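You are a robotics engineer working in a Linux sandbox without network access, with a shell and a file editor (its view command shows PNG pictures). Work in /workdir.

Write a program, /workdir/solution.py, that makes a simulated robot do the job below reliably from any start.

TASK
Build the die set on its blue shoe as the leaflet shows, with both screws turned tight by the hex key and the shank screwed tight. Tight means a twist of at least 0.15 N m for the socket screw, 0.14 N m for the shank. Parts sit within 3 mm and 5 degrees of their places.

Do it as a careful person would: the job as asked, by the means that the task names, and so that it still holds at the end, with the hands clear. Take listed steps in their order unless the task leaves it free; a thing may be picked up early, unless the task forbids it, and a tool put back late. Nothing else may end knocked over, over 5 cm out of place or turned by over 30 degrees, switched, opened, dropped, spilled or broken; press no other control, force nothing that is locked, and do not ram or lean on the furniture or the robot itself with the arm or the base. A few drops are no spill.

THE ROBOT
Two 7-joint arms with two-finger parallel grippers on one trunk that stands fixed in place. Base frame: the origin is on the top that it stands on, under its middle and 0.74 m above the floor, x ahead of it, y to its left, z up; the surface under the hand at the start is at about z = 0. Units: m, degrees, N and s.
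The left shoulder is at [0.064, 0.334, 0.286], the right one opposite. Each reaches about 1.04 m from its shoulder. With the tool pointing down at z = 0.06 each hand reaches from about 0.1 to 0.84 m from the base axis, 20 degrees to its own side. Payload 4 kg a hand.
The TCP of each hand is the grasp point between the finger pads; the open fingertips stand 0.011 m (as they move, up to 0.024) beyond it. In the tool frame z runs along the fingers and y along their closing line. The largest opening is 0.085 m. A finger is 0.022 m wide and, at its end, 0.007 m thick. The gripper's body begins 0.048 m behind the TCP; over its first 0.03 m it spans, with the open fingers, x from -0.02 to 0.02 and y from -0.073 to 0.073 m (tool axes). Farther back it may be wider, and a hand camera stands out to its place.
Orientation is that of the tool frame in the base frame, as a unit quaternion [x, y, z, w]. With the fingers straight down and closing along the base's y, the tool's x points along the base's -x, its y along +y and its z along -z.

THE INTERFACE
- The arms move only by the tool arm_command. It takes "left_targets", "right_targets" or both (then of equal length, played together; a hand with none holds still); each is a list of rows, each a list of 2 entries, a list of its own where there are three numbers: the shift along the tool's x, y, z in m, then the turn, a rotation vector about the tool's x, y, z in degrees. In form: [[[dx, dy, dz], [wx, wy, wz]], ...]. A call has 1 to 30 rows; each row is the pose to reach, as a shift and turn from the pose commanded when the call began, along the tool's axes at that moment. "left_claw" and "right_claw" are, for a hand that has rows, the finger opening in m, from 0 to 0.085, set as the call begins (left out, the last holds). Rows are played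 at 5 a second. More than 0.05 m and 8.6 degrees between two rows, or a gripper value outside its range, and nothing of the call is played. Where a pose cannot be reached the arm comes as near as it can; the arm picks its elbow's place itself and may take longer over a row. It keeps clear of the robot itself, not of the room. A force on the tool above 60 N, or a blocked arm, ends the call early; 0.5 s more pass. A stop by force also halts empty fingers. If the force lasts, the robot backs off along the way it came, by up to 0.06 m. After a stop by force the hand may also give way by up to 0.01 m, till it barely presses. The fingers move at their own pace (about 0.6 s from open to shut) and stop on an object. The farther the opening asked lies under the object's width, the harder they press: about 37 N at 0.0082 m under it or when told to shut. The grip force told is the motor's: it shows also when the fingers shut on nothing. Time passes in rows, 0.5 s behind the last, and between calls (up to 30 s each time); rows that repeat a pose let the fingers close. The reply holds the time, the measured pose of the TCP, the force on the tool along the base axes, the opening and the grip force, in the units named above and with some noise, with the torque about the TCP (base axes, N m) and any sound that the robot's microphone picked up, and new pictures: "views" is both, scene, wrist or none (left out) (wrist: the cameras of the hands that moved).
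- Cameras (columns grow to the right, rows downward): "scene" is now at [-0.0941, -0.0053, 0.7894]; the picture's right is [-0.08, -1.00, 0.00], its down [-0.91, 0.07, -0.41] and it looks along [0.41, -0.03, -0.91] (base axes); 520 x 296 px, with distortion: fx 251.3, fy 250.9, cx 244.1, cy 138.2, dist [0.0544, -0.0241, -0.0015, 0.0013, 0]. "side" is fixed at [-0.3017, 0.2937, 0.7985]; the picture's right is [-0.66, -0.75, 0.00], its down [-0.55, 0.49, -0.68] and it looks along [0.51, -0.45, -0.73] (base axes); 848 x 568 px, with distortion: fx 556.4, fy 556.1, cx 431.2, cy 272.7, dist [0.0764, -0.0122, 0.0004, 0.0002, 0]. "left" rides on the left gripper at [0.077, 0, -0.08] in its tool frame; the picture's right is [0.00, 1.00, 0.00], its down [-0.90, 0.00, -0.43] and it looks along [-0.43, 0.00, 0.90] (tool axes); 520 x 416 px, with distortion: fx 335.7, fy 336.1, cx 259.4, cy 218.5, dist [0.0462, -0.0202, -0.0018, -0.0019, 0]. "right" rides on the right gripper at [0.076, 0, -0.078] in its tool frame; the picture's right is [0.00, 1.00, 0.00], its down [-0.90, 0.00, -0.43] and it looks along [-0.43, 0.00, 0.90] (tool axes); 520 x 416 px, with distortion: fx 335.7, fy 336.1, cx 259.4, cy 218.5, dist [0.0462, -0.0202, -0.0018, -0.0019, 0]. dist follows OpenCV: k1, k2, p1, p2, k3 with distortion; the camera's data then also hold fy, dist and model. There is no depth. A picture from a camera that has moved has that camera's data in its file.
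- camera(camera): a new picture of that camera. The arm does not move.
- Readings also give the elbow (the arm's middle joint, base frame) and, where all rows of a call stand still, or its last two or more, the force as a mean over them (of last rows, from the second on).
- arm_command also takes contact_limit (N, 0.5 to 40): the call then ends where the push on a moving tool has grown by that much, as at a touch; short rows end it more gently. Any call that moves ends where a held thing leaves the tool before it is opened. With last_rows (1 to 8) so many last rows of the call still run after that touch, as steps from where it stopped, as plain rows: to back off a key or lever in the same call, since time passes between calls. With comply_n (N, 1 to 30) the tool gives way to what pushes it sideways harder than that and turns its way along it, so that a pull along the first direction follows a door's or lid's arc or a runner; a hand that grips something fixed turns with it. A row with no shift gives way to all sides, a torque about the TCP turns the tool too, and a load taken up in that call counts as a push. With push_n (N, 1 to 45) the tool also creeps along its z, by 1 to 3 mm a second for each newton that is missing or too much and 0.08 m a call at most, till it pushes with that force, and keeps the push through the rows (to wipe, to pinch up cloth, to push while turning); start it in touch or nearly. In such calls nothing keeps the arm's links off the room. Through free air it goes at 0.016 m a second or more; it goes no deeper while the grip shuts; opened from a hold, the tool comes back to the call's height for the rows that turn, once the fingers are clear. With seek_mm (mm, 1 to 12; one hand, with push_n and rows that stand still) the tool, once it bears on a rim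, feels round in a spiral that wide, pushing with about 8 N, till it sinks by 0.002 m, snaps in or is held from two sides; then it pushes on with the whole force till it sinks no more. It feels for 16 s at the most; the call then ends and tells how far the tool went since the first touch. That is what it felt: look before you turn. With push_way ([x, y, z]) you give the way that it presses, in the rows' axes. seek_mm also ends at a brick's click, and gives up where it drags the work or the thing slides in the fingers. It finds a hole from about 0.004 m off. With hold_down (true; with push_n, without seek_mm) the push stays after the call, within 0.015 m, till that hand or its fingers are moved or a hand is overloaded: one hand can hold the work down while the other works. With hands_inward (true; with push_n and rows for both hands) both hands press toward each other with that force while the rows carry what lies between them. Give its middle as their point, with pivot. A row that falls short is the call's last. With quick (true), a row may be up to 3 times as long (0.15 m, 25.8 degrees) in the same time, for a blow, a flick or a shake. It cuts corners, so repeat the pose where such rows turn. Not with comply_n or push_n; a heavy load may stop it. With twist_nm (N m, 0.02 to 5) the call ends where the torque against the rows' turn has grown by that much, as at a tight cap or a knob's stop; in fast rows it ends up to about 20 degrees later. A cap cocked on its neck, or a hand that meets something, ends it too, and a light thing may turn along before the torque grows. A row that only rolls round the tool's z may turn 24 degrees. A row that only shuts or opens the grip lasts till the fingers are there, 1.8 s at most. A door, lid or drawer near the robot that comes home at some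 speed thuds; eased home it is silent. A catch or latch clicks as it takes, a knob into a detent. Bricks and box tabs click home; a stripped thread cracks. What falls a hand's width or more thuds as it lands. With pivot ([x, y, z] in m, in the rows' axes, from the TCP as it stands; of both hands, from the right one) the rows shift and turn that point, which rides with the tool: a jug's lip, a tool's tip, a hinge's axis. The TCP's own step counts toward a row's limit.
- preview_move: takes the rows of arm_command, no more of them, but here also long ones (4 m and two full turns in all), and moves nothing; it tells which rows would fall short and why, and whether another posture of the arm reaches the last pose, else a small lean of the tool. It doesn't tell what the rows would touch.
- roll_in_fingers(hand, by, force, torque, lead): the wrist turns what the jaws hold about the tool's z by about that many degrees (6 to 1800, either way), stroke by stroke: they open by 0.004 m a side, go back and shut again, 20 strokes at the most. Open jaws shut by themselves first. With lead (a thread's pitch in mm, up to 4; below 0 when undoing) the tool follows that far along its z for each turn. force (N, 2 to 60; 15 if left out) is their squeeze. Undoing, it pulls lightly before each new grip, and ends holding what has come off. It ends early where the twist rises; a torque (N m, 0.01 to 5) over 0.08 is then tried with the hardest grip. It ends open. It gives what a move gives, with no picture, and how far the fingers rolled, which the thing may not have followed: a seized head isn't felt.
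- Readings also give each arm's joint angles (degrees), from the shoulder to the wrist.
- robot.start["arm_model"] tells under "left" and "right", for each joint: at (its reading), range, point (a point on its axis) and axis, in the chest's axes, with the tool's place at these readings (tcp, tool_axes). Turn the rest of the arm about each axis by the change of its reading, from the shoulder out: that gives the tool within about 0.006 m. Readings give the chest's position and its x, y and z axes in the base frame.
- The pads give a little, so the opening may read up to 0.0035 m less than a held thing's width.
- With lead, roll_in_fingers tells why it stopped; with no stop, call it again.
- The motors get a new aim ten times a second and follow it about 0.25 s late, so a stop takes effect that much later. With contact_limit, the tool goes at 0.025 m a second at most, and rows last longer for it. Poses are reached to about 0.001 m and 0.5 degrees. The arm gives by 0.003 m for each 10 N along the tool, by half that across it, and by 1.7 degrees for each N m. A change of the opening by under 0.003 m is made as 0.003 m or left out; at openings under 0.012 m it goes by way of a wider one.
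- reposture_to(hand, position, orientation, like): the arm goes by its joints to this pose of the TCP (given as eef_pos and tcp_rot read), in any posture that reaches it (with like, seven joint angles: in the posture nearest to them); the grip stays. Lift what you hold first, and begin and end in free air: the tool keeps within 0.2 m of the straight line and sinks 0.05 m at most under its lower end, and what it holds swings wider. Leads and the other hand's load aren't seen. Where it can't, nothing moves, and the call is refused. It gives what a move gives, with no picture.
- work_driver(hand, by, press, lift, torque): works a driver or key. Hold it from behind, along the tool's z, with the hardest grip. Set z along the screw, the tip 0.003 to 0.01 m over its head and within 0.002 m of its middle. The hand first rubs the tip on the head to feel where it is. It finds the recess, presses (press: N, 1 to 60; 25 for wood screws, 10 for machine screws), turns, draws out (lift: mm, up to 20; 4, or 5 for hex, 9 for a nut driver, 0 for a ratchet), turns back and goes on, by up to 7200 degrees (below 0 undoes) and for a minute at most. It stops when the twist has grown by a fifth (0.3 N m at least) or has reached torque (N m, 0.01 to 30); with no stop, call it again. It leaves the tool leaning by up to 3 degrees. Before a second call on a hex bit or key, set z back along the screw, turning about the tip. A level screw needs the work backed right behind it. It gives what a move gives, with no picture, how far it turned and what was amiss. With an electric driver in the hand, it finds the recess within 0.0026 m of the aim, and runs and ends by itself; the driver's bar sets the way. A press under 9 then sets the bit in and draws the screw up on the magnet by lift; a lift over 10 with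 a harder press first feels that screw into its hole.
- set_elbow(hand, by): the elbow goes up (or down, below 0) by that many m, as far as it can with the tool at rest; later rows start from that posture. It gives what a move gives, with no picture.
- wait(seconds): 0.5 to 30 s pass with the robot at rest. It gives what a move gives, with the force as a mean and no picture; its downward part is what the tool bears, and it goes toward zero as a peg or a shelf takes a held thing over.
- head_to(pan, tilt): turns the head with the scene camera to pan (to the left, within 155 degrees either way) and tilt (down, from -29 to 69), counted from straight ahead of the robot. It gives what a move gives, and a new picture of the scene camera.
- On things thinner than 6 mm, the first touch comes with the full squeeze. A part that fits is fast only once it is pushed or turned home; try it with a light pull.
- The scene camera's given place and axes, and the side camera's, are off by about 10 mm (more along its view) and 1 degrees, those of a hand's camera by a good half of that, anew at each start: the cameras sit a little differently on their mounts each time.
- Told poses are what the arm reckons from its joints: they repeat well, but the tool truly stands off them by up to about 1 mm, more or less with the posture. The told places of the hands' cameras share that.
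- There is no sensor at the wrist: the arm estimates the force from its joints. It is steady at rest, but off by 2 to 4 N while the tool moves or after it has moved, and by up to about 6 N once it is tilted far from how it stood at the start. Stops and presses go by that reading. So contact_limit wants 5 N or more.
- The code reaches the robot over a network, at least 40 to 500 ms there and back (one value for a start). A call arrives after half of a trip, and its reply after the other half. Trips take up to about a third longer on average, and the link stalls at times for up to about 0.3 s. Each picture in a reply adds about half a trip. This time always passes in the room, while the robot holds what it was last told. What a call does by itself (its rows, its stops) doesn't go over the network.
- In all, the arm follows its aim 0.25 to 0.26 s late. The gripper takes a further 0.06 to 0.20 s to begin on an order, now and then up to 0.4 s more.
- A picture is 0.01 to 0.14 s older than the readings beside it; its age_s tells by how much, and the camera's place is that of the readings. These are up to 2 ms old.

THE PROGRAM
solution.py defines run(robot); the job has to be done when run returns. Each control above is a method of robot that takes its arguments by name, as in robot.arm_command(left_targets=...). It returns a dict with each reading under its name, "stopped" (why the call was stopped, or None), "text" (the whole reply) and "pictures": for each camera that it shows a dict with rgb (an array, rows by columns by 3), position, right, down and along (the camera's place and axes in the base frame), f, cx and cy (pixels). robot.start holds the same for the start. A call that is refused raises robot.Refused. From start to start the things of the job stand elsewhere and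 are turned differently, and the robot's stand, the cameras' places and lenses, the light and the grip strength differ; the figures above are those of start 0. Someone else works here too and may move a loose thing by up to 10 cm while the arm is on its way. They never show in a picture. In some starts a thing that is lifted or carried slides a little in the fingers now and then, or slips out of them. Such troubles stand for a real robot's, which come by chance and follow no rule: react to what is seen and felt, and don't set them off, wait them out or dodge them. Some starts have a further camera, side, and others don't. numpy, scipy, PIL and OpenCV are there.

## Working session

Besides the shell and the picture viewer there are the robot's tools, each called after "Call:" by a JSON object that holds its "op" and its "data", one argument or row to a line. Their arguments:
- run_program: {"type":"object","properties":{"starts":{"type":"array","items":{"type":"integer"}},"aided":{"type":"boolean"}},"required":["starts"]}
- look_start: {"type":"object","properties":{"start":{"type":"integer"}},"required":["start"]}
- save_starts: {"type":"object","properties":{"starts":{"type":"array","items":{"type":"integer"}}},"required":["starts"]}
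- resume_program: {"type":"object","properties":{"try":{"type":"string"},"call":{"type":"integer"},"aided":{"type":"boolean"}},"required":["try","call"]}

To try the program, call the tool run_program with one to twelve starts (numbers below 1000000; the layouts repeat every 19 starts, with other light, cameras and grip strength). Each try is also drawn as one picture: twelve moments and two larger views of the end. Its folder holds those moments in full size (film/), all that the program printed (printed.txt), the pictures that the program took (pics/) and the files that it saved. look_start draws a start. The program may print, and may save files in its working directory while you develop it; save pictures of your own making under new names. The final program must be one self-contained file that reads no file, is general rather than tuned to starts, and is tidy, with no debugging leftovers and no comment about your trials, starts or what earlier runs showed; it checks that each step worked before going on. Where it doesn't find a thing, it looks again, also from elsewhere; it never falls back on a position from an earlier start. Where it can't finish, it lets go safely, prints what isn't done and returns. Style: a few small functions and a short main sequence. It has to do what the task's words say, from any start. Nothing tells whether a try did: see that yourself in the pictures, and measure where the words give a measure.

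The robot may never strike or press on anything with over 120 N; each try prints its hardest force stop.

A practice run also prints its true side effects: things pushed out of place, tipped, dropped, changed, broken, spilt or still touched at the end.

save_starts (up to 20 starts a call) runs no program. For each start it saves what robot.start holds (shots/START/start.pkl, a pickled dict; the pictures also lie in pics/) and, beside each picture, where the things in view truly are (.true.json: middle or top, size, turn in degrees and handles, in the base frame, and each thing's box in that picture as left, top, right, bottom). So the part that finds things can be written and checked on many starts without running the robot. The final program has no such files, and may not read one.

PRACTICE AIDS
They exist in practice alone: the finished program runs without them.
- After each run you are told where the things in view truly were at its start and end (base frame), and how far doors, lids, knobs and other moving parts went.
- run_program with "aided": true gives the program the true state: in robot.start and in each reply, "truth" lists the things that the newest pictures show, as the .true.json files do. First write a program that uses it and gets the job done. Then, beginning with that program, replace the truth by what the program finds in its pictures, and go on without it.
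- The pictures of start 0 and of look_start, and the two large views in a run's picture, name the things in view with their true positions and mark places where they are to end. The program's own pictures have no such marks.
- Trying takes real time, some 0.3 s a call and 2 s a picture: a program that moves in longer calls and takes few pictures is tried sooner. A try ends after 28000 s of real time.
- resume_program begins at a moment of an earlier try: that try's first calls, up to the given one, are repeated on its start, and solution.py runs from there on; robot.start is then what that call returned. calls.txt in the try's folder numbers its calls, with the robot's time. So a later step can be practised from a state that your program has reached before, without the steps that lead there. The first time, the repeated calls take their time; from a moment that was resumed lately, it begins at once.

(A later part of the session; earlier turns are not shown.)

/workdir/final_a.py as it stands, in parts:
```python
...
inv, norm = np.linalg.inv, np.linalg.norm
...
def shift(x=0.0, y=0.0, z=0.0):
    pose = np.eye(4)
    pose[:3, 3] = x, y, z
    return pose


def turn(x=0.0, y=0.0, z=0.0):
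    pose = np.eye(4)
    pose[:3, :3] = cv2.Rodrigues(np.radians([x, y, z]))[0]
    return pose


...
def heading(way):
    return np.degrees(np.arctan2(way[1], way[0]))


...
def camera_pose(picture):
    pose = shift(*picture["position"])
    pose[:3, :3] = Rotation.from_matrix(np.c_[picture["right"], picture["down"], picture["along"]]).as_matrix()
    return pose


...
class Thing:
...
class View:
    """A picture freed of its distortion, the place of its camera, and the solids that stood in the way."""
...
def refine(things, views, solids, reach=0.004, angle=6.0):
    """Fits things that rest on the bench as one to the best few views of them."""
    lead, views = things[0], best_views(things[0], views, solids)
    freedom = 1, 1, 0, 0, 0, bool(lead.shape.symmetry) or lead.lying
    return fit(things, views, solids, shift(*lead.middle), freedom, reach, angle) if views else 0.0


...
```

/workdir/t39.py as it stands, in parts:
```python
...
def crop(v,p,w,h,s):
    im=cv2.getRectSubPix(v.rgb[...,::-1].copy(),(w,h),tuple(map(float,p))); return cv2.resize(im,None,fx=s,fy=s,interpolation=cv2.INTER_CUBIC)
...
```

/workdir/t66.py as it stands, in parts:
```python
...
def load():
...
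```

View /workdir/v/last038.png

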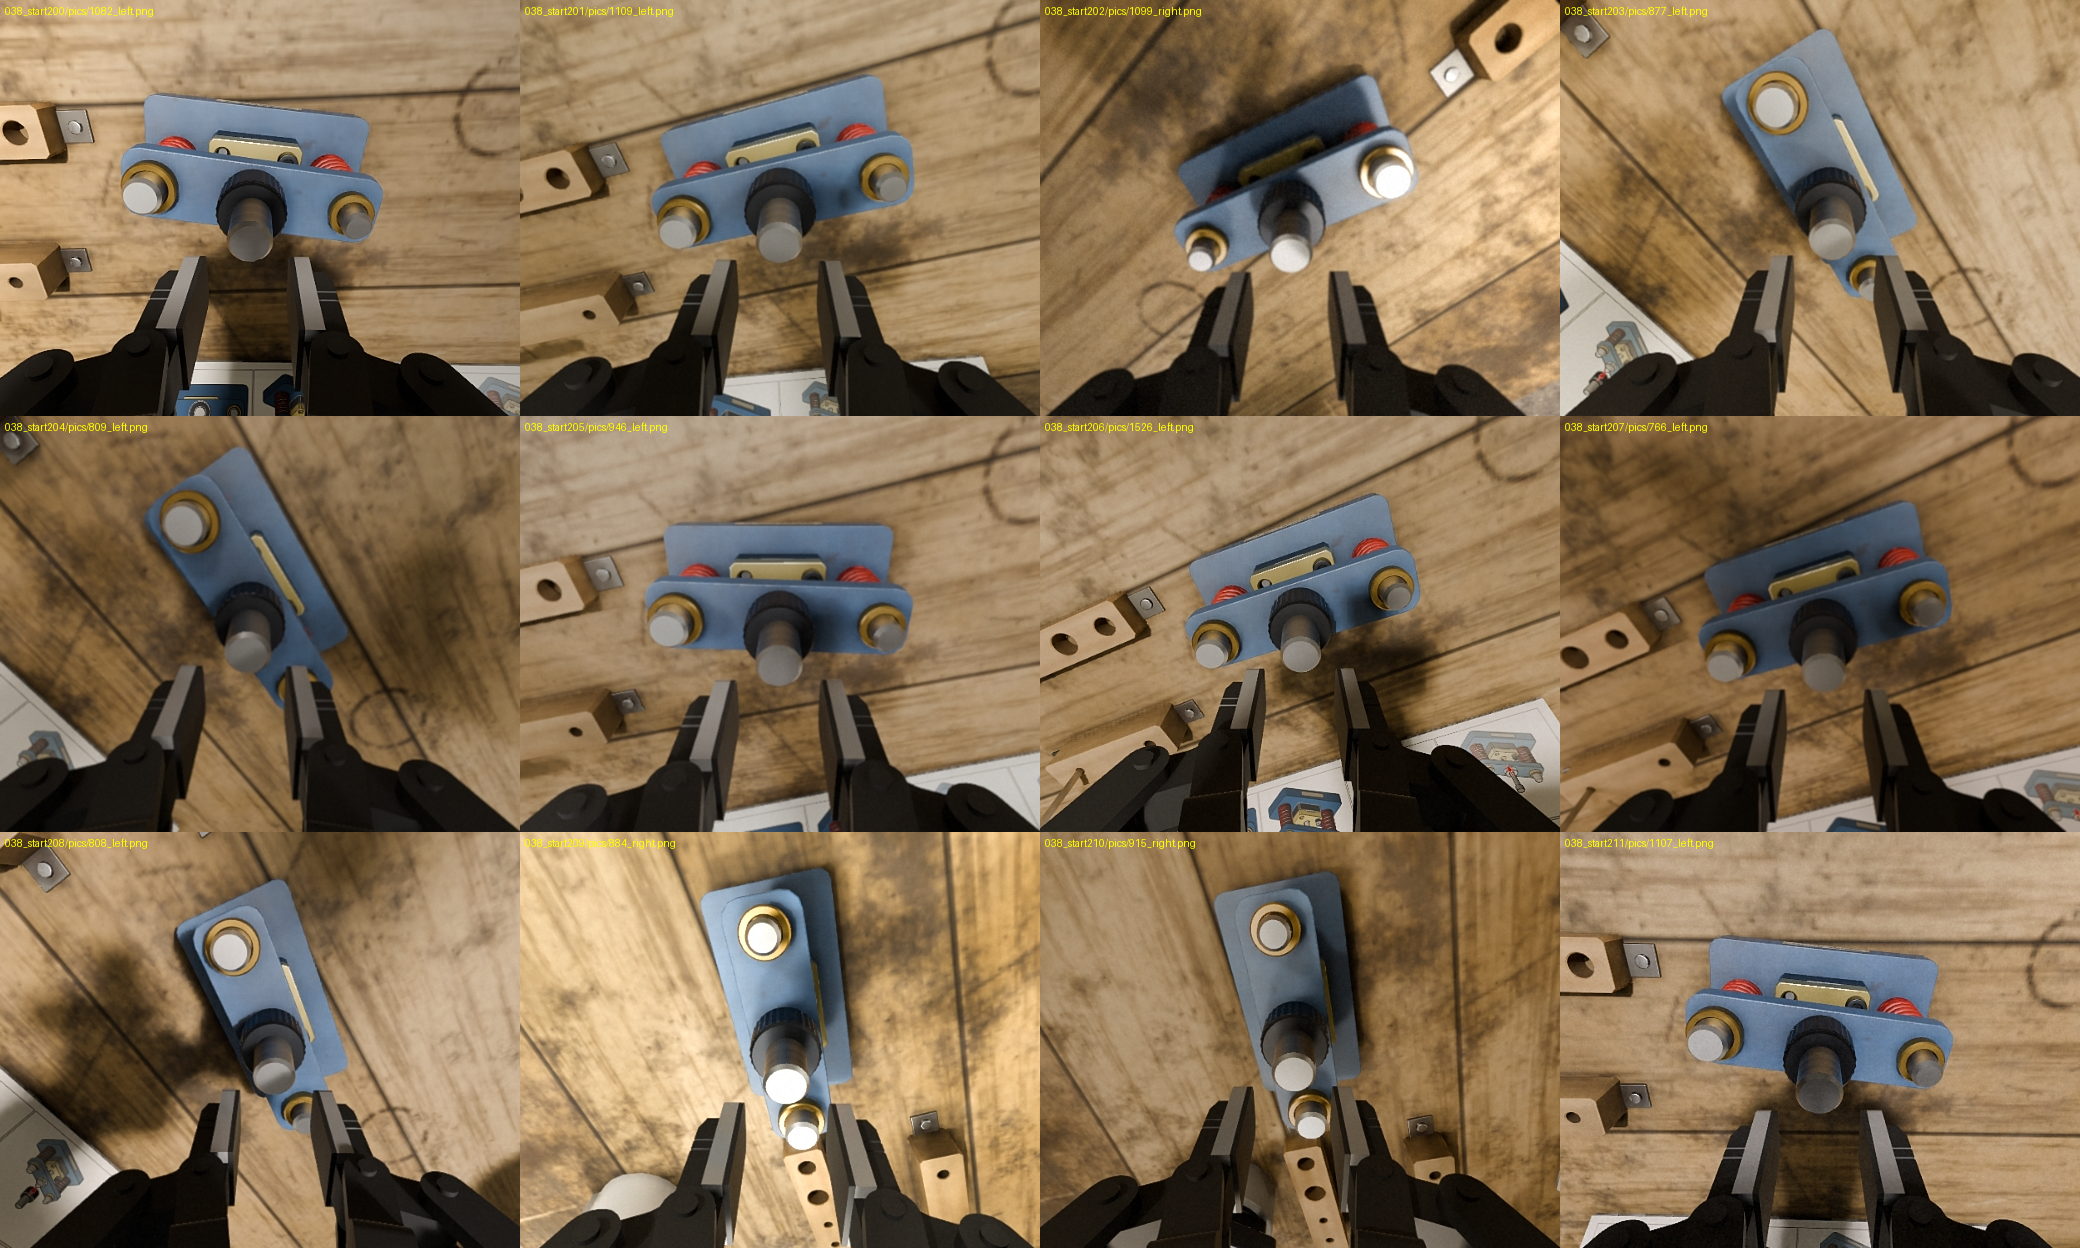

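View /workdir/v/end038.png

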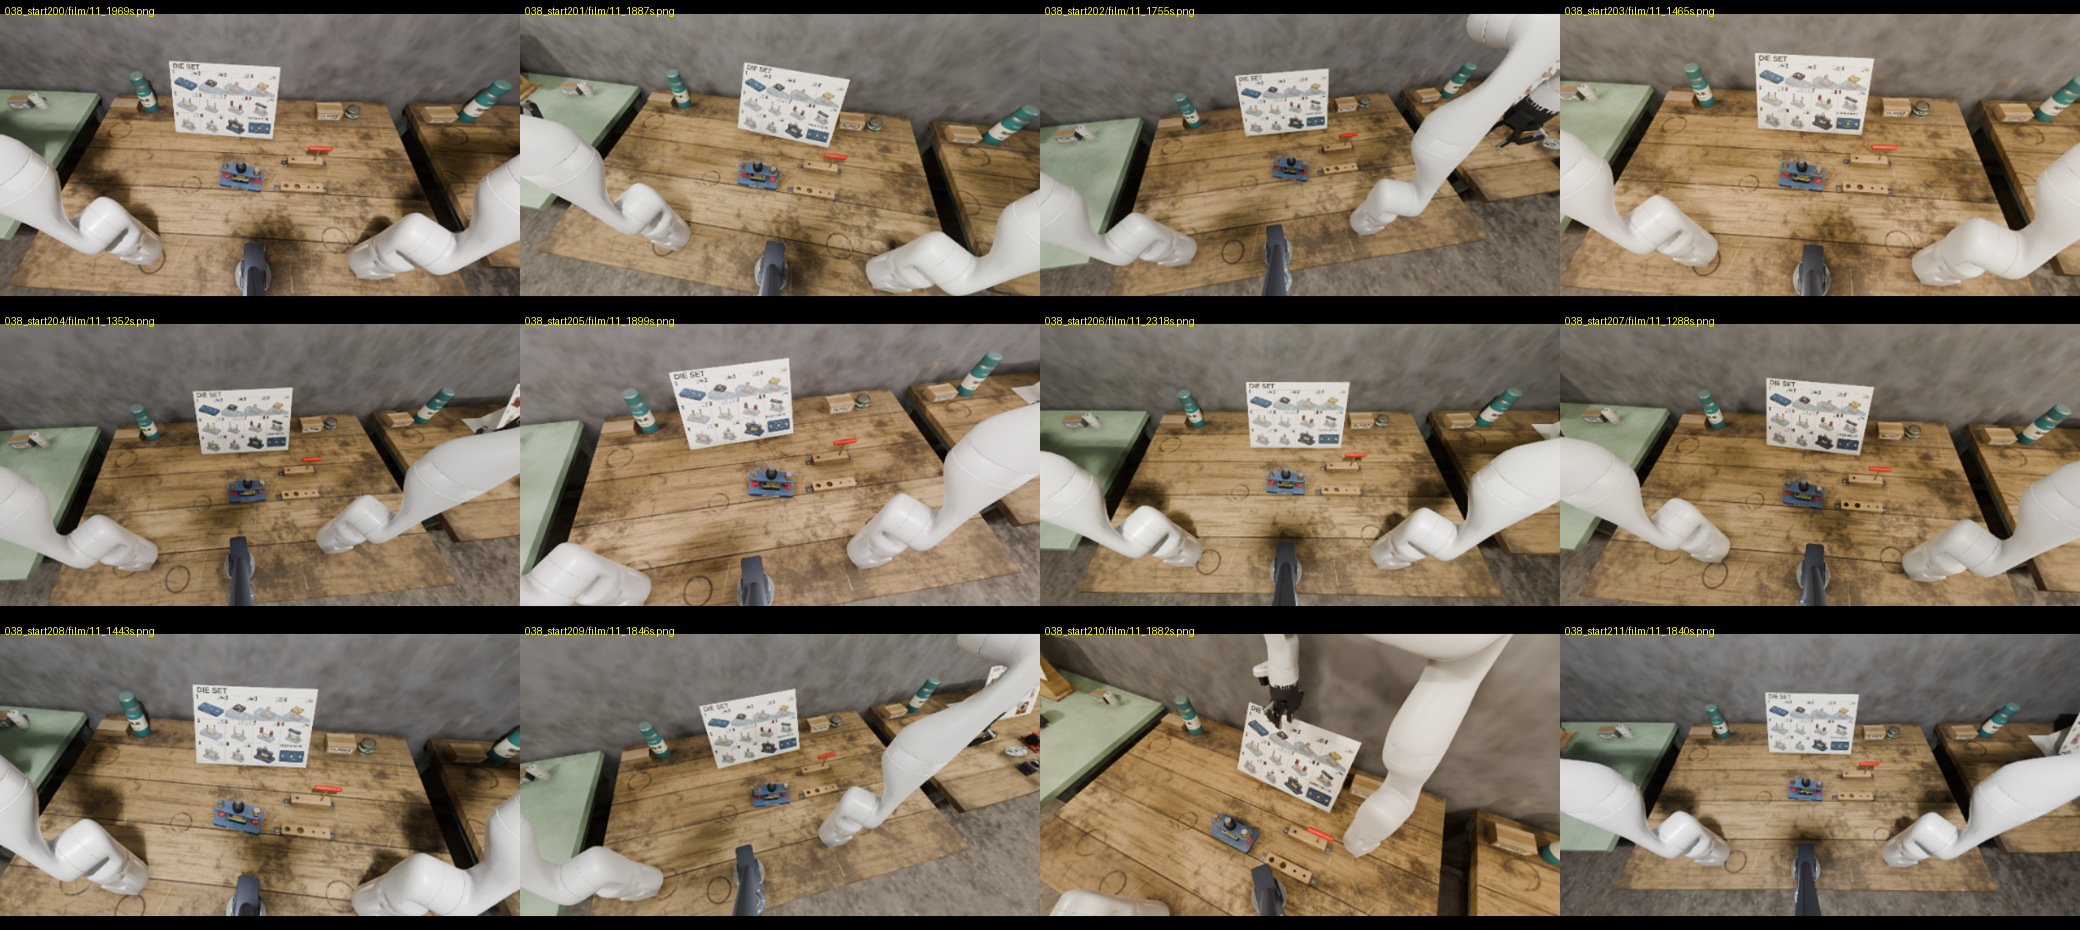

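```bash
cd /workdir; python3 - <<'EOF'
from PIL import Image
W=Image.new('RGB',(1600,1200))
for i,s in enumerate((202,204,205,210)):
    im=Image.open(f'runs/038_start{s}/film.png').convert('RGB')
    W.paste(im.crop((200,720,440,900)).resize((800,600),Image.LANCZOS),(800*(i%2),600*(i//2)))
W.save('v/marks.png')
EOF
```

```text
(no output)
```

View /workdir/v/marks.png

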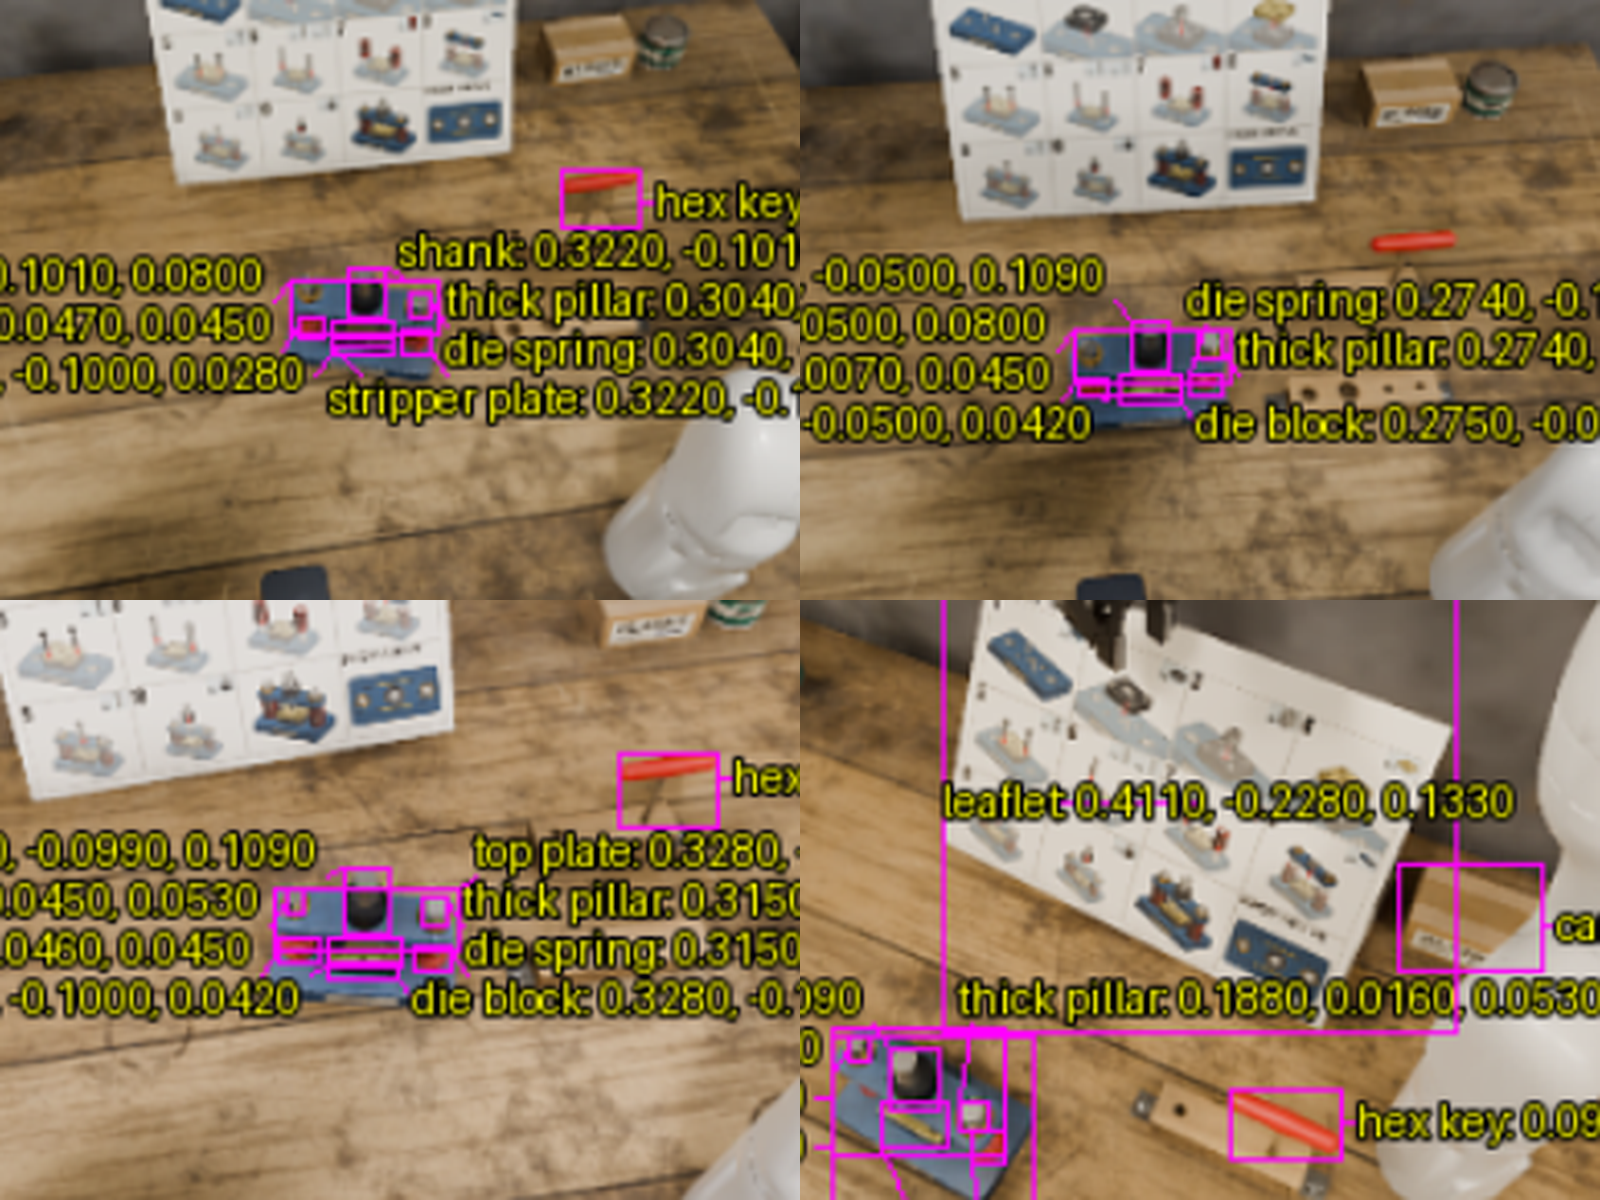

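View /workdir/runs/038_start202/film.png

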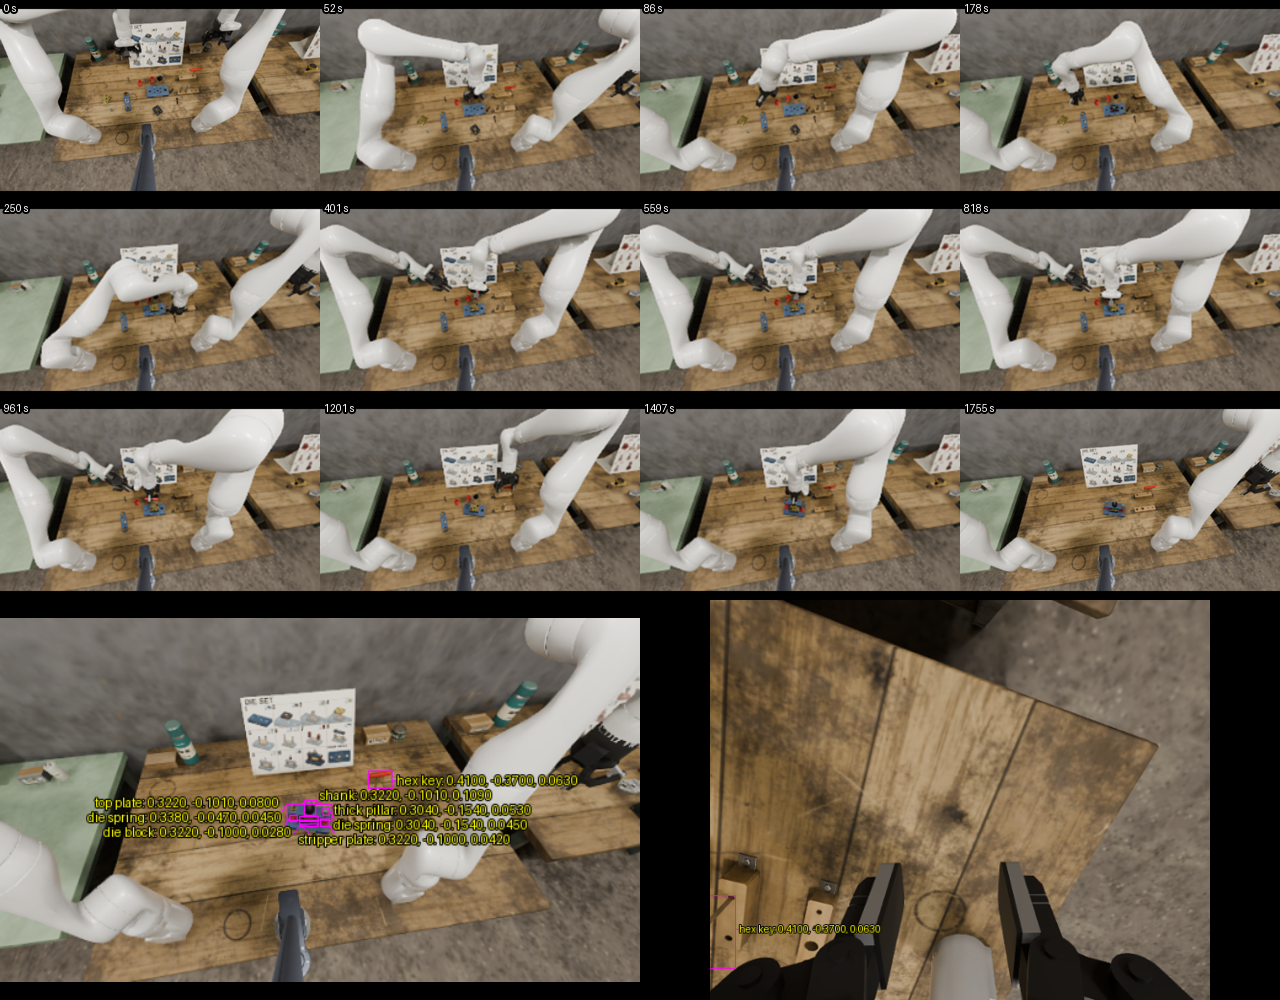

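```bash
cd /workdir; ls runs/038_start202/pics | head -5; cat runs/038_start202/pics/$(ls runs/038_start202/pics | grep right.json | head -3 | tail -1) | head -c 900; echo; cat > t94.py <<'EOF'
import sys, glob, json, numpy as np
from PIL import Image
from final_a import *
run=sys.argv[1]; x,y,yaw=map(float,sys.argv[2:5])
shoe=Thing('shoe',shift(x,y)@turn(z=yaw)); last=None
for p in sorted(glob.glob(f'runs/{run}/pics/*_*.png'),key=lambda p:int(p.split('/')[-1].split('_')[0])):
    n=int(p.split('/')[-1].split('_')[0])
    if 'scene' in p or 'side' in p: continue
    j=json.load(open(p[:-4]+'.json')); j['rgb']=np.array(Image.open(p).convert('RGB'))
    pos=np.array(j['position'])
    if j['along'][2]>-0.85 or np.linalg.norm(pos[:2]-[x,y])>0.11 or pos[2]>0.3: continue
    v=View(j,[],camera_pose(j)); t=Thing('shoe',shoe.pose)
    s=refine([t],[v],[],0.012,12)
    if s>0.2: shoe=t; print(f"{n}:{heading(t.pose[:,0])-yaw:.1f}",end=' ',flush=True)
print()
EOF
timeout 500 python3 t94.py 038_start202 0.325 -0.1 -90
```

```text
000_left.json
000_left.png
000_right.json
000_right.png
000_scene.json
{"position": [0.3641, -0.5871, 0.3511], "right": [-0.6463, -0.7631, 0.0025], "down": [-0.6882, 0.5843, 0.4302], "along": [-0.3296, 0.2763, -0.9027], "f": 335.7, "cx": 259.4, "cy": 218.5, "fy": 336.1, "dist": [0.0462, -0.0202, -0.0018, -0.0019, 0], "model": "radial", "age_s": 0.046}
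50:0.0 55:0.0 102:0.0 106:0.0 156:0.0 160:0.0 186:0.2 296:0.0 304:0.0 316:0.0 328:0.0 341:0.0 348:0.0 364:0.0 371:0.2 383:0.2 396:0.2 409:0.2 422:0.2 429:0.2 441:0.2 452:0.2 464:0.2 
```

```bash
cd /workdir; sed -i 's/>0.11 or pos\[2\]>0.3/>0.14 or pos[2]>0.33/; s/j\[.along.\]\[2\]>-0.85/j["along"][2]>-0.75/; s/if s>0.2:/if s>0.15:/' t94.py; timeout 500 python3 t94.py 038_start202 0.325 -0.1 -90 & timeout 500 python3 t94.py 038_start205 0.325 -0.1 -90 > pb.txt; wait; cat pb.txt
```

```text
47:-0.3 50:-0.1 55:0.4 99:-0.1 102:-0.1 106:-0.1 118:-0.1 151:0.1 156:0.1 160:0.1 180:0.1 186:0.3 205:-0.2 226:-0.2 231:-0.4 271:0.3 276:0.5 296:0.0 304:0.0 316:0.0 328:0.0 341:0.0 348:0.0 364:0.0 371:0.0 383:0.0 396:0.0 409:0.0 422:0.2 429:0.2 441:0.2 452:0.2 464:0.2 479:-2.2 486:-2.2 499:-2.2 512:-2.2 524:-2.2 537:-2.2 550:-2.2 562:-2.2 575:-2.2 587:-2.2 600:-2.9 611:-3.1 622:-3.1 677:-17.8 856:-17.6 875:-17.4 882:-17.4 899:-17.9 913:-17.7 918:-17.7 936:-17.7 
50:0.5 53:0.5 59:0.5 103:-0.2 106:-0.4 110:-0.4 193:0.5 203:0.0 236:0.0 242:-0.2 246:0.0 274:-0.4 317:-0.7 323:-0.7 364:-0.7 369:-0.7 388:-0.7 401:-0.3 413:-0.5 426:-0.5 439:-0.5 452:-0.5 459:-0.5 472:-0.5 485:-0.5 492:-0.3 509:-0.3 521:-0.5 533:-0.5 544:-5.3 555:-11.9 568:-11.9 579:-12.0 592:-12.0 604:-12.0 617:-12.0 629:-11.9 642:-11.9 654:-11.9 667:-11.9 679:-12.3 687:-12.3 702:-12.3 709:-12.3 720:-12.1 733:-12.8 753:-12.8 760:-12.6 767:-13.3 779:-12.8 784:-12.8 798:-12.8 819:-12.8 824:-12.6 
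```

```bash
cd /workdir; python3 - <<'EOF'
from PIL import Image, ImageDraw
import glob
f=[p for p in sorted(glob.glob('runs/038_start202/pics/*.png'),key=lambda p:int(p.split('/')[-1].split('_')[0])) if 598<=int(p.split('/')[-1].split('_')[0])<=680 and 'right' in p]
print(f)
W=Image.new('RGB',(520*4,416*2))
for i,p in enumerate(f[:8]):
    im=Image.open(p).convert('RGB'); ImageDraw.Draw(im).text((5,5),p.split('/')[-1],fill='yellow'); W.paste(im,(520*(i%4),416*(i//4)))
W.save('v/turn202.png')
EOF
```

```text
['runs/038_start202/pics/600_right.png', 'runs/038_start202/pics/611_right.png', 'runs/038_start202/pics/622_right.png', 'runs/038_start202/pics/635_right.png', 'runs/038_start202/pics/642_right.png', 'runs/038_start202/pics/649_right.png', 'runs/038_start202/pics/661_right.png', 'runs/038_start202/pics/672_right.png', 'runs/038_start202/pics/677_right.png']
```

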